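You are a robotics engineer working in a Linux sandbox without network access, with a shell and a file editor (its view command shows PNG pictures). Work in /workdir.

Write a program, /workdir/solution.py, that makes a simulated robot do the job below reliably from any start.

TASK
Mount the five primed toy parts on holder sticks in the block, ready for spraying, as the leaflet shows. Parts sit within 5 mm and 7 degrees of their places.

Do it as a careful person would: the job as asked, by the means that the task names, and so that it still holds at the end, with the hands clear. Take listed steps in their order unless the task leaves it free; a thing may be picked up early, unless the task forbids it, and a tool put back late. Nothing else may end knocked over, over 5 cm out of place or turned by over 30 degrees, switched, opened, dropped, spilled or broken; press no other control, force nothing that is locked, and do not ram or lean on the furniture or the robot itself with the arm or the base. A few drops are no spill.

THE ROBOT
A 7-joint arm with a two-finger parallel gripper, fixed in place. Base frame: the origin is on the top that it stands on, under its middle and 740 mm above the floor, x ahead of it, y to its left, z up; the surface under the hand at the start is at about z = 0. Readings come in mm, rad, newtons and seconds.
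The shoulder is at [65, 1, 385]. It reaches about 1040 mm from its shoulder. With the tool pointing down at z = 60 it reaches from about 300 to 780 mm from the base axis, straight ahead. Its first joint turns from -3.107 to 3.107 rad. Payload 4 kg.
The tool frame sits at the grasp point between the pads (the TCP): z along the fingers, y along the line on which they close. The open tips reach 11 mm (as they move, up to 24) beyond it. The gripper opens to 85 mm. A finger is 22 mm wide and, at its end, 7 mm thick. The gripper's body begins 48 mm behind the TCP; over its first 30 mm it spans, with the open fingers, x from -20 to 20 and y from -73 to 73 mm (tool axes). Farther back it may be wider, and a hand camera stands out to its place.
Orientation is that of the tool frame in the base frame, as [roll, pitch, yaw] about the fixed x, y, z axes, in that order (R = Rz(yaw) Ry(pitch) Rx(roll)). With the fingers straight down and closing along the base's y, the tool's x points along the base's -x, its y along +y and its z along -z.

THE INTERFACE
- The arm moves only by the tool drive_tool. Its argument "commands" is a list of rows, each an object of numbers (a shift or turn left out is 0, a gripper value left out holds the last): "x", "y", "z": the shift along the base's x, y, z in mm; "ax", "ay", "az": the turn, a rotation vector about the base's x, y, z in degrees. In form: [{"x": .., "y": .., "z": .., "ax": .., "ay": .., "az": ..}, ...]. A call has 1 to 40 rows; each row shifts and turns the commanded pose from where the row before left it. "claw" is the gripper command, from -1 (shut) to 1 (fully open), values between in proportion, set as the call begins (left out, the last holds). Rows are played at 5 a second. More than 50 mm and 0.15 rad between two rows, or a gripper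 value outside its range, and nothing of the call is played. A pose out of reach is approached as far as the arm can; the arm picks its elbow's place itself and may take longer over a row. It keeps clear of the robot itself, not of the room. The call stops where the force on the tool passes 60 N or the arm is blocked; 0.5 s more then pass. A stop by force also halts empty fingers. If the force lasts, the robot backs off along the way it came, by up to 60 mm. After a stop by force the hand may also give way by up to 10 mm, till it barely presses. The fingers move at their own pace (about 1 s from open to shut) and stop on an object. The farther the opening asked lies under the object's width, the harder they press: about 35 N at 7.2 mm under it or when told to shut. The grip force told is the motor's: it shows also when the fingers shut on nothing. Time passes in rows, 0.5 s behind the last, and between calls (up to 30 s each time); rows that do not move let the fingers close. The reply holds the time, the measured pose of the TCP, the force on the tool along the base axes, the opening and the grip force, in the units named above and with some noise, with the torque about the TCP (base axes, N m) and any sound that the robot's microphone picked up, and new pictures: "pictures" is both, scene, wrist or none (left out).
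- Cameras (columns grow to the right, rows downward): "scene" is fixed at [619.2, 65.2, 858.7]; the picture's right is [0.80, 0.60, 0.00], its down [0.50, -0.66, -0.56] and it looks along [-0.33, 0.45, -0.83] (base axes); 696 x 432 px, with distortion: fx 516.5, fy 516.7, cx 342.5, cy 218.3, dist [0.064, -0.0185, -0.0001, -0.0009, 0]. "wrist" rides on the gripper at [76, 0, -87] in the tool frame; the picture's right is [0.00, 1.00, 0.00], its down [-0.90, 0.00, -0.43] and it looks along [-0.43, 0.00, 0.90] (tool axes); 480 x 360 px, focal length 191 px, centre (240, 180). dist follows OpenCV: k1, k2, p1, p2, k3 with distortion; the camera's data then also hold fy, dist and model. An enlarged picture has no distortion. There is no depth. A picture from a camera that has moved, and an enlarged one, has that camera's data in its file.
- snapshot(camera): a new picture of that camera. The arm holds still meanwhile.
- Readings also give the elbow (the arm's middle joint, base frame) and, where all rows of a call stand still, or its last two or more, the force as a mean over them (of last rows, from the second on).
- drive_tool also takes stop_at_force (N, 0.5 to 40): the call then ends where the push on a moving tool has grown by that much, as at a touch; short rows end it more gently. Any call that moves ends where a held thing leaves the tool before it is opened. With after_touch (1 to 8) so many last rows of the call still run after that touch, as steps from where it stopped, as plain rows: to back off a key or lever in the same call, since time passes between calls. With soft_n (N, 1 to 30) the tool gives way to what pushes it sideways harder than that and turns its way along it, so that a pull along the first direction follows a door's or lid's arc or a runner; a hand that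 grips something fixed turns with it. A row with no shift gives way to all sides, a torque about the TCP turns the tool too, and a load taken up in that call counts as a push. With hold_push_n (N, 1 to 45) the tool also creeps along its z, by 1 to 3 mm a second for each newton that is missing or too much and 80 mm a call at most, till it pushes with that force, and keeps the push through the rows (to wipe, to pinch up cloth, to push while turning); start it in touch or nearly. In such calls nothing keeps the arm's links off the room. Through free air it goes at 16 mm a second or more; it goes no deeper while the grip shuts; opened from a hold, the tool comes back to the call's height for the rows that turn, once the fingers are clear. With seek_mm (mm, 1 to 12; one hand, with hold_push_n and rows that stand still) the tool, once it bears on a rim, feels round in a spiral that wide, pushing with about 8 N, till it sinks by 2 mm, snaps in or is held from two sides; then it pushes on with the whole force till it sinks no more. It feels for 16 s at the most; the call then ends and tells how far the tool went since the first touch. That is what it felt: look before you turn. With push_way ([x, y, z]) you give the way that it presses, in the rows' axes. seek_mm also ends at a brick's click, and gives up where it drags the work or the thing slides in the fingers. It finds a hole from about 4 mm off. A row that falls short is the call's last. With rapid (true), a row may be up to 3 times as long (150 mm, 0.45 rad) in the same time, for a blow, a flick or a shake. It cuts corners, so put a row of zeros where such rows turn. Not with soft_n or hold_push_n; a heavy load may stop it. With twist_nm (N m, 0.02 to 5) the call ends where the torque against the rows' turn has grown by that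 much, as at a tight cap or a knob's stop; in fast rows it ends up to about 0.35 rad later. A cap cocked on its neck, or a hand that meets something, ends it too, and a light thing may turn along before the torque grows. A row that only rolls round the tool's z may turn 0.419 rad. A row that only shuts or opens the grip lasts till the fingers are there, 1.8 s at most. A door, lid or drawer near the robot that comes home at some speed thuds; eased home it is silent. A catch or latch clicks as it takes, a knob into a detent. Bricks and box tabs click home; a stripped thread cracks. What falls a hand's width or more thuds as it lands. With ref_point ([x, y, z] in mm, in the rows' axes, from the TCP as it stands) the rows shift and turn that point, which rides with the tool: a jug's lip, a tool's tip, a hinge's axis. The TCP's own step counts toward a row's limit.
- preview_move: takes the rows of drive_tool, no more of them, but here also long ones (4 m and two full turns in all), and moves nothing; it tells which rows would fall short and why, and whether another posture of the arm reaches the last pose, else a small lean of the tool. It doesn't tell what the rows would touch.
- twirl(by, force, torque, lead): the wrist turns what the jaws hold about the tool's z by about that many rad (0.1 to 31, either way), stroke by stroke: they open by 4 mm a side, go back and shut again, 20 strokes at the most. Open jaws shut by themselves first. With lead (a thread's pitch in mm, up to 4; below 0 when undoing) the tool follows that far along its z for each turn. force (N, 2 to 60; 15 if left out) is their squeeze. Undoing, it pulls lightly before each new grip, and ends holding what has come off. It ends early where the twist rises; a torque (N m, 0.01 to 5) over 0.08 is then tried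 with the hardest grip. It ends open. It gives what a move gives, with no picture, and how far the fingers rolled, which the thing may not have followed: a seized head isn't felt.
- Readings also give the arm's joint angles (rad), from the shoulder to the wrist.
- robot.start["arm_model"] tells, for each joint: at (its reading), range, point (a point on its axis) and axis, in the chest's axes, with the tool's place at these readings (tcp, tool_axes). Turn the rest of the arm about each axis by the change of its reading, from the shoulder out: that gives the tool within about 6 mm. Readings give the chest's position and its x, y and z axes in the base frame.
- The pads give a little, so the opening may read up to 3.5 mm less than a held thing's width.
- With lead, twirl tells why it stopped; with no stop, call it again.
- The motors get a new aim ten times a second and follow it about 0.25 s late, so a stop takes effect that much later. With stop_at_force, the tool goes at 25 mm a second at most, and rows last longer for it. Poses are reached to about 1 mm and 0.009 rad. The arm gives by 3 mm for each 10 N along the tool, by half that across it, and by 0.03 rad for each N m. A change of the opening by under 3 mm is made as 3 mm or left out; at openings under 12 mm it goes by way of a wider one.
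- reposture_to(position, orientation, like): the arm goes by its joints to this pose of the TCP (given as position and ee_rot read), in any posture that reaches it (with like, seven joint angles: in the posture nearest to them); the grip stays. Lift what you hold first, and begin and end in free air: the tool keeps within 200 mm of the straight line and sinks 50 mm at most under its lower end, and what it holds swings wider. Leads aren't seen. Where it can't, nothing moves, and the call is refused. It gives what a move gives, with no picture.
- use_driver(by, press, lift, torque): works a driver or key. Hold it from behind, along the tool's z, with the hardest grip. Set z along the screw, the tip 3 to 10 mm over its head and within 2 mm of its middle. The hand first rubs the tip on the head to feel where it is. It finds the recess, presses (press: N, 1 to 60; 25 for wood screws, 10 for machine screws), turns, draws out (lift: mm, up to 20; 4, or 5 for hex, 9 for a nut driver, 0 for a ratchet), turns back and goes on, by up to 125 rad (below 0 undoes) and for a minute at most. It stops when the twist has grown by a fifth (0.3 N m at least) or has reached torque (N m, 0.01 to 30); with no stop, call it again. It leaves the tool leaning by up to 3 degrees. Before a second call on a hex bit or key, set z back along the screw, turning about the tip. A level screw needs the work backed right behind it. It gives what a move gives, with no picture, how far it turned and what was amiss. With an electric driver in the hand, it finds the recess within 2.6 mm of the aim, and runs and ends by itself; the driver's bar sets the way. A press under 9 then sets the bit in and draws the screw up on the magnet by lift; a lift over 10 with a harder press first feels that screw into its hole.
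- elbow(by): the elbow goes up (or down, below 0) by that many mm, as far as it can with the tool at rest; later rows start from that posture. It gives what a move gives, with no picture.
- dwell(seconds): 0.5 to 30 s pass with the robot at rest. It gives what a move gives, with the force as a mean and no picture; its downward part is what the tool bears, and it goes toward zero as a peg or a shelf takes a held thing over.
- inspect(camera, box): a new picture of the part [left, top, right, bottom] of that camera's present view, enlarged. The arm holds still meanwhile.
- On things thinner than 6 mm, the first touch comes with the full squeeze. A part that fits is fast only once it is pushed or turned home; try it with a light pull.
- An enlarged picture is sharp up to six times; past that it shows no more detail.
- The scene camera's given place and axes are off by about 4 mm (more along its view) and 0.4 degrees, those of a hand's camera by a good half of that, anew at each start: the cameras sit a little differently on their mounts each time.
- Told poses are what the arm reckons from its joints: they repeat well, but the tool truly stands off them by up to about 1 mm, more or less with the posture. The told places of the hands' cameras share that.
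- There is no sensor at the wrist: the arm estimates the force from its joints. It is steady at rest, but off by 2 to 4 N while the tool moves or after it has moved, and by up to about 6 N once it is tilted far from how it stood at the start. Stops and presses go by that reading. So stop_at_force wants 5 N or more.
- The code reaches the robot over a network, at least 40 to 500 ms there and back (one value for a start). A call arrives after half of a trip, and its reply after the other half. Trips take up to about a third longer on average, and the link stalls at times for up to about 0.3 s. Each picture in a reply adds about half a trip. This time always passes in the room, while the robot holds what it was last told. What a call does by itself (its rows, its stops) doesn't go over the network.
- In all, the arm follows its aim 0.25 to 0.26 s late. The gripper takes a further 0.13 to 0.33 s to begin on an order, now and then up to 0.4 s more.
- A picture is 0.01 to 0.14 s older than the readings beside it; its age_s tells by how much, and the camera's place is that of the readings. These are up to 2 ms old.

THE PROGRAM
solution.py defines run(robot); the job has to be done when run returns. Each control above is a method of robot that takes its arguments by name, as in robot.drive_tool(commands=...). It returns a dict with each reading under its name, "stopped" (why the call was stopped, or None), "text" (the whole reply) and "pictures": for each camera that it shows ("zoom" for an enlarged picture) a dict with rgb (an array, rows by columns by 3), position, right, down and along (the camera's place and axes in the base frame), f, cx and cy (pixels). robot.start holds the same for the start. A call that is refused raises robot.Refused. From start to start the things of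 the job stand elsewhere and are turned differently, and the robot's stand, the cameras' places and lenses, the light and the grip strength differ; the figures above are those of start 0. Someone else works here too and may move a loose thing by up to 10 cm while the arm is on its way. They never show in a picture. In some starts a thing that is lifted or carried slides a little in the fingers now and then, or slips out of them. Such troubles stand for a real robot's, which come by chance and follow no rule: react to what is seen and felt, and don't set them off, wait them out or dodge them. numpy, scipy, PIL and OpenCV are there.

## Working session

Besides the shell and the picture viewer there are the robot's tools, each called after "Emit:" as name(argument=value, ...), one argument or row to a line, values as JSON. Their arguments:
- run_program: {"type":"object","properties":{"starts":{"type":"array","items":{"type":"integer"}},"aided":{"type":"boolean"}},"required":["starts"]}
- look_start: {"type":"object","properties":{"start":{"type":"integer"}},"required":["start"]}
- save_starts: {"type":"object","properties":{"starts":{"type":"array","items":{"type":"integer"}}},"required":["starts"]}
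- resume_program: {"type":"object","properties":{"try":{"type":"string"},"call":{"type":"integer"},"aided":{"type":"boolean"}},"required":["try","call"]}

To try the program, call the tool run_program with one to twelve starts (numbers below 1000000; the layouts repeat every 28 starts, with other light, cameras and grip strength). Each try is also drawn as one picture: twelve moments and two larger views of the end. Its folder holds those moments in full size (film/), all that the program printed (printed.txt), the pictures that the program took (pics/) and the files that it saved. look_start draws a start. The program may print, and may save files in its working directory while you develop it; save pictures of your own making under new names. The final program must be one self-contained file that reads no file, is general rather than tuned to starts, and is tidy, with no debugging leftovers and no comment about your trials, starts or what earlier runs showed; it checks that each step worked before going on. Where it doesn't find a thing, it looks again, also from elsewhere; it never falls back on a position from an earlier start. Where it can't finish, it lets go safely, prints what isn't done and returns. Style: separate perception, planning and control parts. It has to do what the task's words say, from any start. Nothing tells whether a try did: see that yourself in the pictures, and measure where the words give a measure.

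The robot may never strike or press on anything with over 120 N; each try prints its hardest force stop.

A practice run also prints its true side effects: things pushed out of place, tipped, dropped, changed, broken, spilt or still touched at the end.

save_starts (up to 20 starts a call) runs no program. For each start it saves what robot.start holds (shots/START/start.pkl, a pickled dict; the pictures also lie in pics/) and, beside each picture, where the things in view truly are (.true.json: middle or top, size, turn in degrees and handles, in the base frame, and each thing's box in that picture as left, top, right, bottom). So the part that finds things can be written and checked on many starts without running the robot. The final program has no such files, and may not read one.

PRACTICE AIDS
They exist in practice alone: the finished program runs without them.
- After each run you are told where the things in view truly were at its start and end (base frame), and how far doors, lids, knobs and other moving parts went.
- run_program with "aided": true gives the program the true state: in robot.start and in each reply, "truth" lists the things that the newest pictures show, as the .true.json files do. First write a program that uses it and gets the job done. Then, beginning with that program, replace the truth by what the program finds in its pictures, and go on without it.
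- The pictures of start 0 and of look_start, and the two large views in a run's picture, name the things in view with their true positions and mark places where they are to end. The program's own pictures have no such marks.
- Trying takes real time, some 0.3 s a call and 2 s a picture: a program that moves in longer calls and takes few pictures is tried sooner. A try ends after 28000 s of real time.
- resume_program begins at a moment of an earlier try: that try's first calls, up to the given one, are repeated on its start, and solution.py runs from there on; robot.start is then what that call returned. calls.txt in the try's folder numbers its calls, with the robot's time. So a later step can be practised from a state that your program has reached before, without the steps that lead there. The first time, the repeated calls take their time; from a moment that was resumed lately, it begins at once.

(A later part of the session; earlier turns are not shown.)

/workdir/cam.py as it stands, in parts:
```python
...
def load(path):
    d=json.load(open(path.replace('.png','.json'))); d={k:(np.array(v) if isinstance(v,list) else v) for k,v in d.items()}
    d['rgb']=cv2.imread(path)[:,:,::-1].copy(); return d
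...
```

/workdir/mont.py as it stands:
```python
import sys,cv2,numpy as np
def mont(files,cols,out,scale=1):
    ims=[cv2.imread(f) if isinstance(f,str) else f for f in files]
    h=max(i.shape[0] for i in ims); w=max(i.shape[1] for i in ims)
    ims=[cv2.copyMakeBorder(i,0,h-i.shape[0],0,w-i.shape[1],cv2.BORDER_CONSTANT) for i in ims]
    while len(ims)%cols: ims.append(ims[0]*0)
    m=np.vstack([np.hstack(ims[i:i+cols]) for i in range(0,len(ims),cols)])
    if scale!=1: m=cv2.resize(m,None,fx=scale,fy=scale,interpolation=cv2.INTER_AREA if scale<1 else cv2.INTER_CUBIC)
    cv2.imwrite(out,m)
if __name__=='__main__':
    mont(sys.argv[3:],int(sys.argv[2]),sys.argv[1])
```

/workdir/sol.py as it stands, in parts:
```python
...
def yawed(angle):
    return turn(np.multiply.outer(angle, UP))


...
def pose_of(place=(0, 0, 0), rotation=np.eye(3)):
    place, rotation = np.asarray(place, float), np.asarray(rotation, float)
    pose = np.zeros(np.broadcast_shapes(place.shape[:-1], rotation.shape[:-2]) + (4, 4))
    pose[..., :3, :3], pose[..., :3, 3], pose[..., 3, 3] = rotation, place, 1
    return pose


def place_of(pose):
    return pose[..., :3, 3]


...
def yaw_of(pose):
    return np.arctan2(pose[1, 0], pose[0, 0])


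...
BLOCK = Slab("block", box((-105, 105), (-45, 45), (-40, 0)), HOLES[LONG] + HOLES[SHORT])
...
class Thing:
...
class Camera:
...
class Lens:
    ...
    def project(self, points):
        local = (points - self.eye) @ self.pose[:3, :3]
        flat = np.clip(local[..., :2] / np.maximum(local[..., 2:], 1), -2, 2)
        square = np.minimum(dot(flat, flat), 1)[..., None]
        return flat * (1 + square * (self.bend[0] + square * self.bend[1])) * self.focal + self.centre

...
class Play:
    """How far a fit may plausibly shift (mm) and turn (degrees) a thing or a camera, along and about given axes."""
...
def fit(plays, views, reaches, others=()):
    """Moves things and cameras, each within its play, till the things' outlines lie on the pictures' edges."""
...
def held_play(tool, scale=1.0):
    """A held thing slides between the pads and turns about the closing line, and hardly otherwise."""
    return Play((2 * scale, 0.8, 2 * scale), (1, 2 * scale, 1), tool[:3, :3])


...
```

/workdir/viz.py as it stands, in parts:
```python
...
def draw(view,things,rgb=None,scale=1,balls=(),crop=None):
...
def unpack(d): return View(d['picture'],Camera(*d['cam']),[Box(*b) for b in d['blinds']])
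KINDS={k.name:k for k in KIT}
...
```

Emit:
run_program(
  starts=[19,21,22,23],
)

```text
start 19: the program ran to its end; ended at 655 s after 471 calls; force stops 0; side effects: none; picture: runs/032_start19/film.png
truly, at the start (base frame, mm): stick block middle [558.0, 139.0, 32.0], turned 47.0 degrees; long holder stick middle [424.0, -132.0, 25.0], turned 135.0 degrees; long holder stick middle [356.0, -64.0, 25.0], turned 135.0 degrees; long holder stick middle [288.0, 3.0, 25.0], turned 135.0 degrees; short holder stick middle [404.0, -85.0, 25.0], turned 135.0 degrees; short holder stick middle [336.0, -17.0, 25.0], turned 135.0 degrees; primed toy head middle [568.0, -17.0, 34.0], turned -62.0 degrees; primed toy head middle [597.0, 345.0, 34.0], turned 29.0 degrees; primed toy head middle [791.0, 222.0, 34.0], turned -141.0 degrees; primed toy body middle [451.0, 220.0, 37.0], turned 180.0 degrees; primed toy body middle [391.0, 142.0, 37.0], turned 9.0 degrees; spraying stand leaflet middle [338.0, 342.0, 133.0], turned 46.0 degrees; work board middle [501.0, 88.0, 12.0], turned 45.0 degrees
truly, at the end (base frame, mm): stick block middle [558.0, 139.0, 32.0], turned 47.0 degrees; long holder stick middle [590.0, 206.0, 87.0], turned -155.0 degrees; long holder stick middle [542.0, 155.0, 87.0], turned 175.0 degrees; long holder stick middle [494.0, 104.0, 87.0], turned -175.0 degrees; short holder stick middle [599.0, 150.0, 68.0], turned -26.0 degrees; short holder stick middle [551.0, 98.0, 68.0], turned -58.0 degrees; primed toy head middle [590.0, 206.0, 152.0], turned -1.0 degrees; primed toy head middle [542.0, 155.0, 152.0], turned 9.0 degrees; primed toy head middle [494.0, 104.0, 152.0], turned 59.0 degrees; primed toy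 body middle [551.0, 98.0, 116.0], turned -119.0 degrees; primed toy body middle [598.0, 149.0, 117.0], turned 9.0 degrees; work board middle [501.0, 88.0, 12.0], turned 45.0 degrees; spraying stand leaflet middle [338.0, 342.0, 133.0], turned 46.0 degrees
Trouble: the short stick doesn't go onto its seat; All five parts are mounted. [707s]

start 21: the program ran to its end; ended at 648 s after 434 calls; force stops 0; side effects: none; picture: runs/032_start21/film.png
truly, at the start (base frame, mm): stick block middle [249.0, 301.0, 32.0], turned -8.0 degrees; long holder stick middle [393.0, 159.0, 25.0], turned -180.0 degrees; long holder stick middle [297.0, 159.0, 25.0], turned -180.0 degrees; long holder stick middle [201.0, 158.0, 25.0], turned -180.0 degrees; short holder stick middle [345.0, 178.0, 25.0], turned -180.0 degrees; short holder stick middle [249.0, 177.0, 25.0], turned -180.0 degrees; primed toy head middle [380.0, 481.0, 34.0], turned -10.0 degrees; primed toy head middle [337.0, 679.0, 34.0], turned -103.0 degrees; primed toy head middle [238.0, 649.0, 34.0], turned 131.0 degrees; primed toy body middle [159.0, 442.0, 37.0], turned -88.0 degrees; primed toy body middle [416.0, 328.0, 37.0], turned 108.0 degrees; work board middle [292.0, 369.0, 12.0], turned 90.0 degrees
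truly, at the end (base frame, mm): stick block middle [249.0, 302.0, 32.0], turned -8.0 degrees; long holder stick middle [321.0, 313.0, 87.0], turned -56.0 degrees; long holder stick middle [252.0, 323.0, 87.0], turned 104.0 degrees; long holder stick middle [182.0, 334.0, 87.0], turned 110.0 degrees; short holder stick middle [211.0, 285.0, 68.0], turned -30.0 degrees; primed toy head middle [321.0, 313.0, 152.0], turned -50.0 degrees; primed toy head middle [182.0, 334.0, 152.0], turned -174.0 degrees; primed toy head middle [252.0, 323.0, 152.0], turned -159.0 degrees; primed toy body middle [280.0, 275.0, 117.0], turned -128.0 degrees; primed toy body middle [211.0, 285.0, 117.0], turned 118.0 degrees; work board middle [292.0, 369.0, 12.0], turned 90.0 degrees
Trouble: the grip on the short stick failed at an opening of 18 mm; All five parts are mounted. [717s]

start 22: the program ran to its end; ended at 689 s after 533 calls; force stops 0; side effects: none; picture: runs/032_start22/film.png
truly, at the start (base frame, mm): stick block middle [383.0, 328.0, 32.0], turned 173.0 degrees; long holder stick middle [485.0, 178.0, 25.0], turned 177.0 degrees; long holder stick middle [389.0, 182.0, 25.0], turned 177.0 degrees; long holder stick middle [293.0, 187.0, 25.0], turned 177.0 degrees; short holder stick middle [438.0, 199.0, 25.0], turned 177.0 degrees; short holder stick middle [342.0, 204.0, 25.0], turned 177.0 degrees; primed toy head middle [332.0, 430.0, 34.0], turned 45.0 degrees; primed toy head middle [468.0, 462.0, 34.0], turned -45.0 degrees; primed toy head middle [360.0, 640.0, 34.0], turned 132.0 degrees; primed toy body middle [276.0, 624.0, 37.0], turned -120.0 degrees; primed toy body middle [481.0, 724.0, 37.0], turned -10.0 degrees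; spraying stand leaflet middle [86.0, 519.0, 133.0], turned 83.0 degrees; work board middle [395.0, 392.0, 12.0], turned 87.0 degrees
truly, at the end (base frame, mm): stick block middle [383.0, 328.0, 32.0], turned 173.0 degrees; long holder stick middle [380.0, 307.0, 87.0], turned -75.0 degrees; long holder stick middle [449.0, 298.0, 87.0], turned -165.0 degrees; long holder stick middle [310.0, 315.0, 87.0], turned 156.0 degrees; short holder stick middle [421.0, 346.0, 68.0], turned 134.0 degrees; short holder stick middle [351.0, 355.0, 68.0], turned 155.0 degrees; primed toy head middle [380.0, 307.0, 152.0], turned -44.0 degrees; primed toy head middle [449.0, 298.0, 152.0], turned -26.0 degrees; primed toy head middle [311.0, 315.0, 152.0], turned 121.0 degrees; primed toy body middle [421.0, 347.0, 116.0], turned 71.0 degrees; primed toy body middle [351.0, 356.0, 116.0], turned -31.0 degrees; work board middle [395.0, 392.0, 12.0], turned 87.0 degrees; spraying stand leaflet middle [86.0, 519.0, 133.0], turned 83.0 degrees
Trouble: the long stick doesn't go onto its seat; Trouble: the body has left the fingers; A head sits askew.; All five parts are mounted. [807s]

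start 23: the program ran to its end; ended at 602 s after 464 calls; force stops 0; side effects: none; picture: runs/032_start23/film.png
truly, at the start (base frame, mm): stick block middle [590.0, 76.0, 32.0], turned 43.0 degrees; long holder stick middle [525.0, -162.0, 25.0], turned 133.0 degrees; long holder stick middle [460.0, -92.0, 25.0], turned 133.0 degrees; long holder stick middle [394.0, -22.0, 25.0], turned 133.0 degrees; short holder stick middle [507.0, -114.0, 25.0], turned 133.0 degrees; short holder stick middle [441.0, -44.0, 25.0], turned 133.0 degrees; primed toy head middle [597.0, -38.0, 34.0], turned 75.0 degrees; primed toy head middle [772.0, 157.0, 34.0], turned 42.0 degrees; primed toy head middle [603.0, 219.0, 34.0], turned 35.0 degrees; primed toy body middle [676.0, -13.0, 37.0], turned -32.0 degrees; primed toy body middle [754.0, 45.0, 37.0], turned -72.0 degrees; spraying stand leaflet middle [484.0, 333.0, 133.0], turned 41.0 degrees; work board middle [610.0, 54.0, 12.0], turned 43.0 degrees
truly, at the end (base frame, mm): stick block middle [590.0, 76.0, 32.0], turned 43.0 degrees; long holder stick middle [626.0, 140.0, 87.0], turned -175.0 degrees; long holder stick middle [575.0, 92.0, 87.0], turned -115.0 degrees; long holder stick middle [523.0, 44.0, 87.0], turned -115.0 degrees; short holder stick middle [579.0, 35.0, 68.0], turned -44.0 degrees; short holder stick middle [631.0, 83.0, 68.0], turned -40.0 degrees; primed toy head middle [625.0, 140.0, 152.0], turned 55.0 degrees; primed toy head middle [522.0, 43.0, 152.0], turned 52.0 degrees; primed toy head middle [575.0, 92.0, 152.0], turned -65.0 degrees; primed toy body middle [631.0, 82.0, 116.0], turned 17.0 degrees; primed toy body middle [579.0, 35.0, 116.0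], turned -42.0 degrees; work board middle [610.0, 54.0, 12.0], turned 43.0 degrees; spraying stand leaflet middle [484.0, 333.0, 133.0], turned 41.0 degrees
All five parts are mounted. [693s]
```

```bash
cd /workdir; for s in 19 21 22 23; do echo == $s; grep -nE "PRINT|NUDGE|set_down|push False|stopped|DOUBT|UNSET|gone\? True" runs/032_start$s/log.txt | cut -c1-230; done
```

```text
== 19
93:  324   push False foot-seat [ 0.6  0.2 12.7] F [-0.7, -1.1, 7.7]
96:  333   push False foot-seat [ 1.5 -1.5 12.2] F [-0.2, 0.6, 8.0]
99:  344   push False foot-seat [-1.1  1.1 11. ] F [0.9, 0.2, 7.1]
100:  346 PRINT Trouble: the short stick doesn't go onto its seat
255:  707 PRINT All five parts are mounted.
== 21
86:  345 PRINT Trouble: the grip on the short stick failed at an opening of 18 mm
245:  717 PRINT All five parts are mounted.
== 22
64:  255    #106 drive_tool t194 [365.2, 316.3, 124.4] open 7.6 F [-2.4, -0.6, -1.8] stopped in row 7: the force on the tool changed by as much as was aske 
65:  255   push False foot-seat [ 0.3  0.7 22.8] F [-2.4, -0.6, -1.8]
68:  263    #114 drive_tool t201 [364.0, 315.8, 126.0] open 7.6 F [-1.8, -1.8, -0.3] stopped in row 7: the force on the tool changed by as much as was aske 
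69:  263   push False foot-seat [-1.5  0.1 24.2] F [-1.8, -1.8, -0.3]
72:  272    #122 drive_tool t208 [366.7, 315.2, 125.4] open 7.6 F [-1.7, -3.2, -0.2] stopped in row 7: the force on the tool changed by as much as was aske 
73:  272   push False foot-seat [ 1.7 -0.3 24.3] F [-1.7, -3.2, -0.2]
74:  274 PRINT Trouble: the long stick doesn't go onto its seat
182:  553    #336 reposture_to t483 [377.5, 497.2, 139.3] open 23.2 F [-1.0, 0.0, 0.7] the held thing left the tool; the commanded pose is now the measured o stopped: the held thing left the tool; the commanded pose is now the mea
183:  553 PRINT Trouble: the body has left the fingers
274:  758 PRINT A head sits askew.
309:  807 PRINT All five parts are mounted.
== 23
192:  560 set_down 
267:  693 PRINT All five parts are mounted.
```

```bash
cd /workdir; sed -n 78,135p runs/032_start19/log.txt | cut -c1-250 | grep -v "follow\|book"; echo; sed -n 78,88p runs/032_start21/log.txt | cut -c1-250; echo;  sed -n 50,112p runs/032_start22/log.txt | cut -c1-250 | grep -v "follow head\|follow body\|book"
```

```text
  286 fetch short@[407.6 -82.3  26. ]t92.0m0.42s4.0 open 26.0 due True held [21.  0. 42.] [-0.67 -0.   -0.74]
  290    #150 drive_tool t252 [448.9, 125.9, 161.9] open 25.6 F [0.9, -2.1, -1.6]  
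  294   travel cost 1.2 tilt 50 [-0.97  1.03  0.    2.28  1.61 -0.85  0.21]
  295     gone? False short@[407.6 -82.3  26. ]t92.0m0.42s4.0 [[0.26, 0.9], [0.07, 0.13]] o038_gone
  300    #163 drive_tool t270 [401.3, -87.1, 37.8] open 7.6 F [1.0, 0.2, -1.1]  
  304     find_held short@[392.6 -67.1  90.3]t90.8m0.57s0.4 moved [ 0.1  0.4 -0.4] 0.6deg per view [[0.49, 0.2], [0.61, 0.19]] o040_find_held
  304 mount 1 
  314   travel cost 3.5 tilt 41 [-0.06  1.18  0.01  0.99  2.54 -1.45  2.37]
  316     find_held short@[598.3 153.2 127.6]t0.3m0.67s0.2 moved [-0.3  0.5  0. ] 0.3deg per view [[0.67, 0.2], [0.0, 0.0]] o041_find_held
  316     joint short@[597.8 154.2 126.7]t1.3m0.62s0.2 d[-0.9  1.6 -0.9]1.0 | block@[558.8 140.1  51.6]t0.0m0.65s1.0 d[ 0.3 -0.4 -0.1]0.1 | scene d[0.6 0.2 0.1]0.0 o042_joint
  318     find_held short@[598.4 151.9  95.6]t1.2m0.64s0.2 moved [-0.5  0.9 -1.3] 1.1deg per view [[0.64, 0.22], [0.0, 0.0]] o043_find_held
  318     joint short@[598.3 152.2  95.4]t1.5m0.65s0.2 d[-0.3  0.5 -0.2]0.3 | block@[558.9 140.1  51.6]t0.1m0.61s0.9 d[ 0.  -0.1 -0.1]0.0 | scene d[0.6 0.5 0.1]0.0 o044_joint
  324   push False foot-seat [ 0.6  0.2 12.7] F [-0.7, -1.1, 7.7]
  327     find_held short@[598.5 151.8  96.4]t0.9m0.62s0.3 moved [-0.4  0.5 -0.4] 0.5deg per view [[0.68, 0.22], [0.1, 0.05]] o045_find_held
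  327     joint short@[598.7 151.5  96.4]t1.5m0.65s0.3 d[-0.  0. -0.]0.6 | block@[558.9 140.   51.8]t0.1m0.61s1.0 d[ 0.  -0.1  0.2]0.0 | scene d[0.5 0.4 0. ]0.0 o046_joint
  333   push False foot-seat [ 1.5 -1.5 12.2] F [-0.2, 0.6, 8.0]
  338     find_held short@[598.3 151.2  96.2]t1.0m0.58s0.4 moved [-0.3  0.6 -0.8] 1.1deg per view [[0.67, 0.24], [0.22, 0.11]] o047_find_held
  338     joint short@[598.5 151.   96.2]t1.6m0.57s0.4 d[-0.   0.1  0. ]0.6 | block@[558.9 140.   51.7]t0.1m0.59s1.0 d[-0.   0.  -0.1]0.0 | scene d[0.4 0.5 0. ]0.0 o048_joint
  344   push False foot-seat [-1.1  1.1 11. ] F [0.9, 0.2, 7.1]
  346 PRINT Trouble: the short stick doesn't go onto its seat
  346 survey
  359   travel cost 0.8 tilt 12 [ 0.    0.56 -0.01  1.26 -0.15  1.48  2.38]
  362   board [ 0.1 -0.   0. ] 0.75 o049_stock.pkl
  365   stock ['short@[338.8 -14.5  25. ]t90.0m0.42s4.0', 'head@[569.1 -15.8  27.9]t0.6m0.46s4.3', 'head@[596.7 347.3  26.9]t0.1m0.64s2.8', 'body@[390.5 142.8  29.1]t0.2m0.59s3.8', 'head@[792.  225.2  27.7]t0.2m0.60s3.3', 'body@[450.8 221.3  28.7]t0.
  365 examine_held
  369   travel cost 0.4 tilt 30 [ 0.7   0.78 -0.04  1.2   0.41  1.53  2.32]
  371     find_held short@[504.2 224.1 280.2]t48.6m0.74s0.9 moved [-1.7  4.2  6.2] 4.5deg per view [[0.54, 0.18], [0.77, 0.71]] o060_find_held
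  371 mount 1 
  383   travel cost 4.6 tilt 41 [ 0.02  1.33  0.01  0.61 -0.46  1.75 -0.67]
  384     gone? False head@[596.7 347.3  26.9]t0.1m0.64s2.8 [[0.26, 1.0], [0.0, 0.0]] o061_gone
  386     find_held short@[597.8 154.8 127.6]t0.6m0.57s0.7 moved [-0.8  1.7  0.1] 0.7deg per view [[0.54, 0.19], [0.57, 0.48]] o062_find_held
  386     joint short@[597.9 154.8 127.4]t0.2m0.57s0.7 d[-0.2  0.2 -0.2]0.5 | block@[558.8 140.1  51.8]t0.1m0.68s1.1 d[ 0.3 -0.8  0.1]0.0 | scene d[0.3 0.3 0.1]0.0 o063_joint
  388     find_held short@[598.8 151.6  96.7]t0.7m0.51s0.7 moved [ 0.3  0.3 -0.3] 0.5deg per view [[0.61, 0.2], [0.47, 0.47]] o064_find_held
  388     joint short@[599.  151.4  96.7]t0.4m0.54s0.7 d[ 0. -0.  0.]0.4 | block@[558.8 140.   51.8]t0.1m0.62s1.0 d[-0.  -0.1  0.1]0.0 | scene d[ 0.4  0.4 -0. ]0.0 o065_joint
  395   push True foot-seat [-0.1  0.2 -0.8] F [2.3, 1.0, -0.4]
  396     find_held short@[598.4 151.5  72.8]t0.1m0.43s0.5 moved [-0.2  0.4  0.2] 0.3deg per view [[-0.02, 0.02], [0.46, 0.46]] o066_find_held
  398    #235 drive_tool t362 [608.4, 141.7, 80.7] open 25.6 F [2.2, 1.0, -0.3]  
  408 fetch short@[338.8 -14.5  25. ]t90.0m0.42s4.0 open 26.0 due True held [14.  0. 46.] [-0.57  0.   -0.82]
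  412    #239 drive_tool t373 [637.3, 116.2, 125.6] open 25.6 F [2.9, 0.5, -0.9]  
  416   travel cost 4.1 tilt 55 [-1.07  1.16  0.03  2.43 -1.5   0.89 -2.76]

  319     follow long @[181.8 332.7 102. ]t0.0m0.75s1.6 moved [ 0.2 -0.1  0.1] 0.0deg per view [[0.76, 0.82], [0.73, 0.8]] o037_follow
  319   book long stick 0 True [ 0.2 -0.1  0.1] 0.0
  326 fetch short@[346.1 180.6  26.7]t93.8m0.41s4.0 open 26.0 due True held [34. -0. 38.] [-0.86  0.   -0.52]
  330    #151 drive_tool t281 [179.1, 390.8, 185.4] open 26.3 F [0.1, -0.4, 0.3]  
  334   travel cost 2.9 tilt 35 [-0.07  0.86 -0.04  2.38  1.46 -0.59  0.18]
  336     follow short@[345.5 181.3  23.9]t92.5m0.53s1.7 moved [-0.7  0.7 -2.7] 1.3deg per view [[0.5, 1.0], [0.56, 0.73]] o038_follow
  342    #164 drive_tool t300 [345.0, 169.3, 39.0] open 17.6 F [-0.2, -0.8, -1.1]  
  344    #165 drive_tool t301 [345.0, 169.3, 39.0] open 26.3 F [0.6, -0.7, -1.1]  
  345 PRINT Trouble: the grip on the short stick failed at an opening of 18 mm
  345 survey
  345    #167 drive_tool t304 [345.4, 169.6, 94.0] open 26.3 F [-0.3, -0.4, -0.9]  

  220 fetch long @[483.6 162.4  23.5]t90.8m0.46s3.9 open 26.0 due True held [52.  0. 56.] [-0.83 -0.   -0.56]
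  221    #73 drive_tool t156 [382.5, 297.9, 136.0] open 26.4 F [-2.8, -2.0, -0.4]  
  225   travel cost 1.2 tilt 35 [-0.03  0.89  0.01  1.97  1.93 -0.67 -0.47]
  227     follow long @[484.3 163.5  25.7]t89.8m0.58s1.8 moved [0.7 1.  2.2] 1.3deg per view [[0.53, 1.0], [0.64, 0.83]] o022_follow
  231    #86 drive_tool t173 [483.8, 163.6, 42.1] open 7.6 F [-1.8, 1.0, 2.4]  
  235     find_held long @[404.7 166.9  94.6]t89.9m0.63s0.7 moved [ 0.  -0.9  1.3] 0.2deg per view [[0.55, 0.33], [0.69, 0.37]] o023_find_held
  235 mount 1 
  237    #91 REFUSED reposture_to it found no way there; nothing moved
  245   travel cost 0.9 tilt 56 [ 1.38  0.96 -0.01  1.84  1.06  1.13  0.35]
  247     find_held long @[380.5 306.5 156.4]t0.7m0.69s1.1 moved [ 1.3 -0.8  0.4] 0.6deg per view [[0.63, 0.31], [0.71, 0.83]] o024_find_held
  247     joint long @[380.2 306.9 156.2]t0.5m0.73s1.1 d[-0.5  0.2 -0.3]0.2 | block@[383.1 329.6  52.1]t0.0m0.64s1.2 d[0.1 0.4 0.1]0.1 | scene d[0.5 0.4 0.3]0.0 o025_joint
  249     find_held long @[380.7 306.6 135.7]t0.2m0.71s1.1 moved [ 0.6 -0.6 -0.3] 0.2deg per view [[0.74, 0.31], [0.69, 0.82]] o026_find_held
  249     joint long @[380.3 306.9 135.4]t0.2m0.71s1.1 d[-0.4  0.2 -0.3]0.2 | block@[383.  329.3  51.9]t0.0m0.65s1.2 d[-0.1 -0.3 -0.2]0.0 | scene d[0.5 0.3 0.4]0.0 o027_joint
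  255    #106 drive_tool t194 [365.2, 316.3, 124.4] open 7.6 F [-2.4, -0.6, -1.8] stopped in row 7: the force on the tool changed by as much as was aske 
  255   push False foot-seat [ 0.3  0.7 22.8] F [-2.4, -0.6, -1.8]
  258     find_held long @[381.  307.5 135.9]t0.6m0.71s1.2 moved [ 0.3 -0.4  0.2] 0.4deg per view [[0.75, 0.34], [0.69, 0.82]] o028_find_held
  258     joint long @[380.7 307.9 135.7]t0.6m0.74s1.1 d[-0.3  0.1 -0.2]0.2 | block@[383.3 329.4  52. ]t0.0m0.66s1.2 d[0.3 0.2 0.1]0.0 | scene d[0.4 0.4 0.3]0.0 o029_joint
  263    #114 drive_tool t201 [364.0, 315.8, 126.0] open 7.6 F [-1.8, -1.8, -0.3] stopped in row 7: the force on the tool changed by as much as was aske 
  263   push False foot-seat [-1.5  0.1 24.2] F [-1.8, -1.8, -0.3]
  266     find_held long @[380.8 307.4 134.8]t1.2m0.69s1.2 moved [ 0.2 -0.1  0.3] 1.1deg per view [[0.72, 0.34], [0.67, 0.82]] o030_find_held
  266     joint long @[380.7 307.7 134.7]t1.1m0.70s1.1 d[-0.2  0.1 -0.1]0.1 | block@[383.2 329.2  52. ]t0.0m0.65s1.2 d[-0.1 -0.2 -0. ]0.0 | scene d[0.3 0.2 0.3]0.0 o031_joint
  272    #122 drive_tool t208 [366.7, 315.2, 125.4] open 7.6 F [-1.7, -3.2, -0.2] stopped in row 7: the force on the tool changed by as much as was aske 
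  272   push False foot-seat [ 1.7 -0.3 24.3] F [-1.7, -3.2, -0.2]
  274 PRINT Trouble: the long stick doesn't go onto its seat
  274 survey
  280   travel cost 0.4 tilt 12 [ 1.08  0.39  0.01  1.54  0.21  1.13 -1.21]
  282   board [-0.1  0.1  0. ] 0.70 o032_stock.pkl
  283     follow long @[449.9 297.2 101.9]t0.1m0.65s1.6 moved [ 0.1 -0.9 -0.1] 0.1deg per view [[0.5, 0.81], [0.8, 0.81]] o033_follow
  284     follow short@[340.  208.3  21.4]t86.2m0.41s4.0 moved [-0.1  0.1 -0.1] 0.2deg per view [[0.38, 1.0], [0.45, 1.0], [0.37, 1.0], [0.42, 1.0], [0.0, 0.0], [0.0, 0.0]] o034_follow
  284     follow short@[437.4 202.5  23.3]t91.2m0.40s4.0 moved [-0.2 -0.4 -0.2] 0.1deg per view [[0.4, 1.0], [0.42, 1.0], [0.4, 1.0], [0.38, 1.0], [0.0, 0.0], [0.0, 0.0]] o035_follow
  285     follow long @[290.3 173.1  22.1]t87.9m0.43s3.9 moved [-0.2 -0.  -0.2] 0.2deg per view [[0.41, 1.0], [0.47, 1.0], [0.4, 1.0], [0.43, 0.93], [0.0, 0.0], [0.0, 0.0]] o036_follow
  286   stock ['short@[340.  208.3  21.4]t86.2m0.41s4.0', 'short@[437.4 202.5  23.3]t91.2m0.40s4.0', 'long @[290.3 173.1  22.1]t87.9m0.43s3.9', 'head@[362.3 642.   28.5]t0.1m0.64s4.0', 'head@[469.3 462.8  28.3]t0.7m0.62s4.0', 'head@[333.5 431.8  28.7
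  286 examine_held
  294   travel cost 0.4 tilt 60 [ 1.23  0.59 -0.03  2.14  1.64  0.99 -0.31]
  295     find_held long @[459.1 334.3 291.1]t38.5m0.73s1.3 moved [ 2.1 -0.7 -0.8] 0.5deg per view [[0.65, 0.38], [0.76, 0.88]] o043_find_held
  295 mount 1 
  306   travel cost 1.0 tilt 57 [ 0.09  0.93  0.01  2.27 -1.7   1.01  0.07]
  308     find_held long @[380.7 308.7 156.9]t0.4m0.72s1.3 moved [-0.2  1.2 -0.1] 0.3deg per view [[0.76, 0.36], [0.71, 0.9]] o044_find_held
  308     joint long @[380.7 308.6 157. ]t0.4m0.73s1.3 d[-0.  -0.   0.1]0.0 | block@[382.9 328.2  51.7]t0.0m0.64s1.5 d[-0.4 -0.8 -0.3]0.3 | scene d[ 0.  -0.2  0.5]0.0 o045_joint
  310     find_held long @[379.6 306.4 134.5]t0.2m0.67s1.2 moved [ 0.2 -0.8 -0.2] 0.1deg per view [[0.72, 0.36], [0.65, 0.89]] o046_find_held
  310     joint long @[379.6 306.2 134.5]t0.2m0.68s1.2 d[-0.  -0.1  0. ]0.0 | block@[383.  328.3  51.7]t0.1m0.68s1.5 d[0.1 0.1 0. ]0.1 | scene d[-0.1 -0.1  0.4]0.0 o047_joint
  317   push True foot-seat [-0.5  0.5  0.1] F [-1.8, 2.9, 2.3]
  318     find_held long @[380.  306.8 102.8]t0.2m0.67s0.9 moved [0.3 0.1 0.6] 0.2deg per view [[0.55, 0.18], [0.68, 0.7]] o048_find_held
  320    #158 drive_tool t252 [380.2, 287.8, 102.0] open 26.4 F [-2.2, 2.9, 2.6]  
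  322     follow long @[380.3 306.9 101.9]t0.2m0.68s1.6 moved [0.2 0.4 0.3] 0.2deg per view [[0.7, 0.81], [0.66, 0.81]] o049_follow
  323 fetch long @[290.3 173.1  22.1]t87.9m0.43s3.9 open 26.0 due True held [28.  0. 70.] [-0.54 -0.   -0.84]
  324    #162 drive_tool t256 [379.9, 236.7, 133.5] open 26.4 F [-2.7, 2.4, 1.7]  
  329   travel cost 4.2 tilt 55 [-0.33  1.18  0.01  2.47 -1.65  0.91 -2.5 ]
  330     follow long @[292.3 173.5  25.6]t88.9m0.57s1.5 moved [2.  0.4 3.5] 1.1deg per view [[0.4, 0.64], [0.7, 0.85]] o050_follow
  335    #174 drive_tool t274 [291.7, 174.6, 40.6] open 7.6 F [-2.7, 2.8, 3.3]  
  339     find_held long @[352.3 167.8  95.4]t88.7m0.72s0.7 moved [ 0.1 -2.9  3. ] 0.6deg per view [[0.69, 0.3], [0.74, 0.37]] o051_find_held
  339 mount 2 
  351   travel cost 0.7 tilt 32 [ 1.31  0.76 -0.    1.87 -2.46 -0.89 -2.54]
  354     find_held long @[313.4 313.9 154.5]t1.7m0.72s1.1 moved [ 3.  -2.6 -1.8] 1.8deg per view [[0.47, 0.29], [0.8, 0.85]] o052_find_held
  354     joint long @[313.5 313.6 154.3]t1.7m0.72s1.1 d[ 0.3 -0.1 -0.2]0.2 | block@[383.4 328.5  52.2]t0.1m0.63s1.1 d[0.4 0.2 0.5]0.0 | scene d[-0.3 -0.1  0.2]0.0 o053_joint
```

View /workdir/runs/032_start19/o044_joint.jpg

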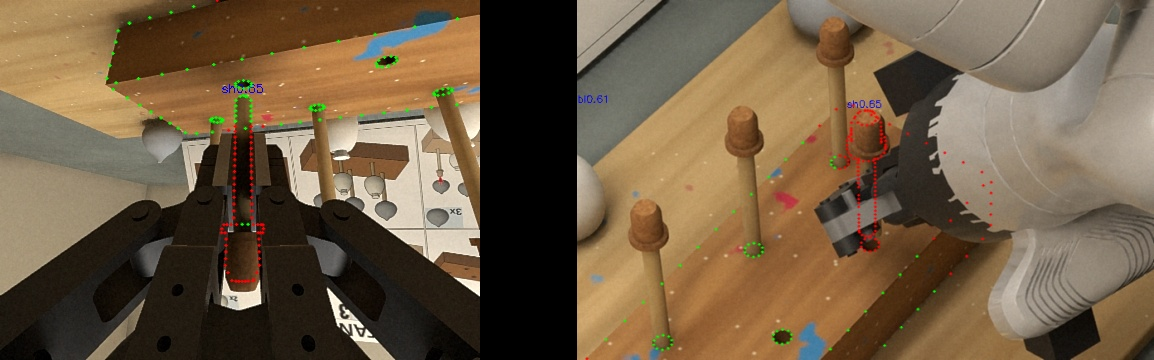

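```bash
cd /workdir; cat t16.py; sed -n 1,60p viz.py; sed -n 255,310p runs/032_start22/log.txt | cut -c1-230 | grep -v "follow body\|book body"
```

```text
import sys,time
from viz import *
def fmt(x): return f'{x.kind.name[:5]}@{x.middle.round(0)}t{degrees_between(axis_of(x.pose),UP):.0f}m{x.match:.2f}s{x.shown:.1f}'
class E:
    scene=None
    def look(s,*a): return views[3]
class J(Job):
    def __init__(s,w): s.world=w; s.held=None; s.suspects=[]; s.eyes=E()
for p in sys.argv[1:]:
    d=pickle.load(open(p,'rb')); views=[unpack(v) for v in d['views']]; w=unpack_world(d['world']); w.loose=[]; j=J(w); t0=time.time()
    j.blinded(views,w.mounted.values()); print(p,[j.missing(k) for k in KIT])
    for t,b in j.guesses(views):
        print('  ',fmt(t),round(b,2),f'{time.time()-t0:.0f}s')
        if t.match+b>j.CERTAIN: j.admit(t,views,0.3)
    print('  =>',[fmt(t) for t in w.loose])
mont([draw(v,w.loose) for v in views],3,'my/b.png')
import cv2,numpy as np,json,pickle
import sol
from sol import *
from mont import mont
np.set_printoptions(precision=2,suppress=True,linewidth=170)
def pic(path):
    d=json.load(open(path.replace('.png','.json'))); d={k:(np.array(v) if isinstance(v,list) else v) for k,v in d.items()}
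    d['rgb']=cv2.imread(path)[:,:,::-1].copy(); return d
def draw(view,things,rgb=None,scale=1,balls=(),crop=None):
    if rgb is None: rgb=view.rgb
    im=cv2.resize(rgb[:,:,::-1],None,fx=scale,fy=scale,interpolation=cv2.INTER_CUBIC).copy()
    allp=[]
    for t in things:
        p,tg=outline(t.kind,t.pose,view); s=view.sees(p,balls); u=(view.project(p)+.5)*scale-.5
        allp.append(u)
        for x,ok in zip(u,s):
            if abs(x).max()<1e4: cv2.circle(im,tuple(int(round(v*8)) for v in x),8,(0,255,0) if ok else (0,0,255),-1,cv2.LINE_AA,3)
        x=u.min(0)
        if abs(x).max()<1e4: cv2.putText(im,f'{t.kind.name[:2]}{t.match:.2f}',(int(x[0]),int(x[1])-3),0,.4,(255,0,0),1)
    if crop is not None:
        u=np.vstack(allp); a=np.maximum(u.min(0)-crop,0).astype(int); b=(u.max(0)+crop).astype(int); im=im[a[1]:b[1],a[0]:b[0]]
    return im
_init=View.__init__
def _keep(self,picture,*a,**k):
    _init(self,picture,*a,**k); self.rgb=picture['rgb']; self.picture=picture
View.__init__=_keep
def load_log(path):
    log=pickle.load(open(path+'/log.pkl','rb')); cams={'scene':Camera('scene'),'wrist':Camera('wrist')}
    for e in log:
        e['view']=View(e['picture'],cams[e['cam']],[Box(*b) for b in e['blinds']])
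    return log,cams

def pack(v): return dict(picture=v.picture,cam=(v.camera.name,v.camera.pose),blinds=[(b.frame,b.low,b.high) for b in v.blinds])
def unpack(d): return View(d['picture'],Camera(*d['cam']),[Box(*b) for b in d['blinds']])
KINDS={k.name:k for k in KIT}
ALLK={k.name:k for k in list(KIT)+[BOARD,BLOCK,LEAFLET]}
def pack_world(w):
    p=lambda t:t and (t.kind.name,t.pose)
    return dict(board=p(w.board),leaflet=p(w.leaflet),block=p(w.block),rack=w.rack,loose=[p(t) for t in w.loose],mounted={(k.name,h):p(t) for (k,h),t in w.mounted.items()})
def unpack_world(d):
    u=lambda t:t and Thing(ALLK[t[0]],t[1])
    return World(u(d['board']),u(d['leaflet']),u(d['block']),(d['rack'] if abs(d['rack'][:3,3]).max()<30 else inverse(d['board'][1])@d['rack']) if isinstance(d['rack'],np.ndarray) else (pose_of((0,-4,0)) if d['rack'] else None),[u(t) for t in d['loose']],{(ALLK[k],h):u(t) for (k,h),t in d['mounted'].items()})
  713     follow head@[380.1 305.4 145.7]t0.8m0.70s1.8 moved [-0.8 -1.6 -0.5] 0.8deg per view [[0.69, 1.0], [0.7, 0.83]] o123_follow
  713   book head 1 True [-0.8 -1.6 -0.5] 0.8
  713 fetch head@[362.3 642.   28.5]t0.5m0.62s4.0 open 58.0 due True held [-3.  0. 27.] [ 0.17 -0.   -0.99]
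  714    #455 drive_tool t615 [388.7, 306.5, 218.3] open 58.0 F [-1.1, 0.7, 1.8]  
  716   travel cost 0.3 tilt 10 [ 1.15  1.16 -0.02  0.93  0.11  0.9  -0.45]
  718     follow head@[360.7 640.7  25.3]t1.4m0.56s2.0 moved [-1.6 -1.4 -3.2] 0.9deg per view [[0.44, 1.0], [0.68, 1.0]] o124_follow
  719     identify_part head@[360.9 640.9  27.5]t0.0m0.50s2.0  o125_identify_part
  725    #465 drive_tool t628 [359.3, 639.8, 38.2] open 44.8 F [-0.2, 0.2, 2.4]  
  730     find_held head@[380.3 639.6  94.9]t0.4m0.55s1.1 moved [-0.6 -0.2 -0. ] 0.5deg per view [[0.68, 0.83], [0.21, 0.29]] o126_find_held
  730 mount 2 
  735   travel cost 0.3 tilt 9 [ 0.95  0.41  0.01  2.08  0.12  0.5  -0.45]
  738     find_held head@[310.  317.4 201.3]t0.4m0.62s1.6 moved [-0.4  0.2 -0.4] 0.2deg per view [[0.58, 0.84], [0.66, 0.79]] o127_find_held
  738     joint head@[310.4 317.3 201.6]t0.4m0.69s1.6 d[ 0.3 -0.   0.3]0.1 | block@[383.5 328.3  52.3]t0.1m0.64s0.3 d[-0.4 -0.5  0.1]0.0 | scene d[-0.6 -0.1  0.1]0.0 | long @[311.4 316.  102.4]t0.8m0.58s1.1 d[ 0.2 -1.1 -0.4]0.1 o1
  741     find_held head@[310.3 314.9 170.3]t0.2m0.56s1.6 moved [-0.5 -0.5 -0.2] 0.4deg per view [[0.56, 0.86], [0.55, 0.7]] o129_find_held
  741     joint head@[310.7 314.9 170.8]t0.2m0.65s1.6 d[0.3 0.  0.4]0.4 | block@[383.7 328.2  52.3]t0.1m0.70s0.3 d[ 0.2 -0.2  0. ]0.0 | scene d[-0.8 -0.2 -0. ]0.0 | long @[311.3 315.3 102. ]t0.8m0.75s0.8 d[-0.1 -0.7 -0.3]0.0 o130_
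  749   push True foot-seat [-1.1 -0.3 -0.1] F [-0.3, 0.2, 1.1]
  751     find_held head@[310.3 316.5 146.7]t0.1m0.62s1.6 moved [ 0.1  0.9 -0.1] 0.2deg per view [[0.65, 0.84], [0.59, 0.77]] o131_find_held
  756    #485 drive_tool t649 [309.7, 315.2, 157.3] open 58.0 F [-0.1, 0.4, 1.2]  
  758     follow head@[309.7 319.3 146.2]t0.9m0.63s2.0 moved [-1.6  3.5 -0.1] 0.9deg per view [[0.74, 1.0], [0.53, 1.0]] o132_follow
  758 PRINT A head sits askew.
  758   book head 2 False [-1.6  3.5 -0.1] 0.9
  759 fetch head@[309.7 319.3 146.2]t0.9m0.63s2.0 open 58.0 due True held [-3.  0. 24.] [ 0.18 -0.01 -0.98]
  760    #489 drive_tool t653 [302.8, 309.9, 216.4] open 58.0 F [-0.9, -0.3, 0.7]  
  760   travel cost 0.1 tilt 10 [ 0.93  0.41 -0.02  2.1   0.13  0.46 -0.38]
  762     follow head@[309.7 319.1 146.1]t1.3m0.62s2.0 moved [-0.  -0.2 -0.1] 0.5deg per view [[0.67, 1.0], [0.57, 1.0]] o133_follow
  768    #500 drive_tool t663 [308.4, 318.4, 154.5] open 44.4 F [-0.2, -0.3, 0.8]  
  776     find_held head@[366.7 257.1 214. ]t1.7m0.59s1.6 moved [-0.4  0.7  0.3] 0.3deg per view [[0.52, 0.78], [0.65, 0.78]] o134_find_held
  776 mount 2 
  778   travel cost 0.1 tilt 11 [ 0.92  0.41 -0.    2.13  0.07  0.42 -0.3 ]
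  781     find_held head@[310.1 316.1 200.5]t0.4m0.59s1.5 moved [-0.1 -0.2 -0.5] 0.5deg per view [[0.53, 0.76], [0.65, 0.74]] o135_find_held
  781     joint head@[310.4 315.9 200.3]t0.5m0.71s1.5 d[ 0.4 -0.2 -0.2]0.3 | block@[383.8 328.6  52.2]t0.1m0.62s0.3 d[ 0.1  0.4 -0.1]0.0 | scene d[-0.7  0.1  0.1]0.0 | long @[311.1 316.3 101.9]t0.7m0.61s1.0 d[-0.4  1.  -0.1]0.2 o1
  785     find_held head@[310.1 315.8 171.3]t0.2m0.56s1.5 moved [-0.5  0.3  0.2] 0.2deg per view [[0.56, 0.77], [0.56, 0.74]] o137_find_held
  785     joint head@[310.3 315.7 171.2]t0.2m0.67s1.5 d[ 0.2 -0.1 -0.1]0.2 | block@[383.6 328.5  52.1]t0.1m0.67s0.3 d[-0.2 -0.1 -0.1]0.0 | scene d[-0.5  0.1  0.1]0.0 | long @[311.1 316.4 102. ]t0.7m0.69s0.8 d[-0.  0.  0.]0.0 o138_
  792   push True foot-seat [-0.2  0.5  0. ] F [-0.5, -0.2, 1.0]
  794     find_held head@[310.8 316.4 146.8]t0.3m0.63s1.5 moved [-0.2 -0.2  0. ] 0.4deg per view [[0.6, 0.78], [0.67, 0.71]] o139_find_held
  798    #520 drive_tool t682 [310.3, 315.2, 155.5] open 58.9 F [-0.7, -0.4, 1.0]  
  800     follow head@[310.9 316.4 146.2]t0.1m0.66s2.0 moved [-0.3  0.3 -0. ] 0.1deg per view [[0.73, 1.0], [0.6, 1.0]] o140_follow
  800   book head 2 True [-0.3  0.3 -0. ] 0.1
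  800 survey
  801    #524 drive_tool t684 [306.9, 311.0, 215.4] open 58.9 F [-0.7, 0.1, 1.7]  
  802   travel cost 0.3 tilt 12 [ 1.09  0.39  0.01  1.54  0.21  1.13 -1.21]
  805   board [0.3 0.  0. ] 0.74 o141_stock.pkl
  806     follow head@[449.  298.  145.7]t0.3m0.72s2.0 moved [-0.6 -0.1 -0.4] 0.3deg per view [[0.69, 1.0], [0.74, 1.0]] o144_follow
  806   book head 0 True [-0.6 -0.1 -0.4] 0.3
  806     follow head@[380.4 307.4 146.1]t0.1m0.73s2.0 moved [ 0.1 -0.1 -0.1] 0.1deg per view [[0.69, 1.0], [0.77, 1.0]] o145_follow
  806   book head 1 True [ 0.1 -0.1 -0.1] 0.1
  806     follow head@[310.8 316.7 146.3]t0.0m0.66s2.0 moved [-0.2 -0.4  0.1] 0.0deg per view [[0.65, 0.98], [0.66, 1.0]] o146_follow
  806   book head 2 True [-0.2 -0.4  0.1] 0.0
  807   stock [] [('short', 0), ('long ', 0), ('long ', 1), ('long ', 2), ('short', 1), ('body', 0), ('body', 1), ('head', 0), ('head', 1), ('head', 2)] o147_found
  807 wind_up
  807 PRINT All five parts are mounted.
```

```bash
cd /workdir; cat > t19.py <<'E'
import sys
from viz import *
d=pickle.load(open(sys.argv[1],'rb')); views=[unpack(v) for v in d['views']]
th=Thing(KINDS[d['kind']],d['pose']); b=Thing(BLOCK,pose_of([float(x) for x in sys.argv[2:5]],yawed(np.radians(float(sys.argv[5])))))
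views[1].camera=Camera('scene',views[1].camera.pose)
plays={th:held_play(d['tool']),b:Play((2,2,.7),(.1,.1,.5)),views[1].camera:Play((1,1,1),(0,0,0))}
fit(plays,views,(3,2,1,.7),[th]); print(b.middle,np.degrees(yaw_of(b.pose)),place_of(th.pose))
ims=[]
for v in views:
    im=draw(v,[th,b],scale=4); c=(v.project(place_of(th.pose))*4).astype(int); ims.append(np.pad(im,((250,250),(250,250),(0,0)))[c[1]:c[1]+500,c[0]:c[0]+500])
mont(ims,2,'my/b.png')
E
OMP_NUM_THREADS=1 python3 t19.py runs/032_start22/o026_find_held.pkl 383 329.3 52 173
```

```text
[382.95 329.27  51.94] 172.4344716535794 [380.46 306.79  60.51]
```

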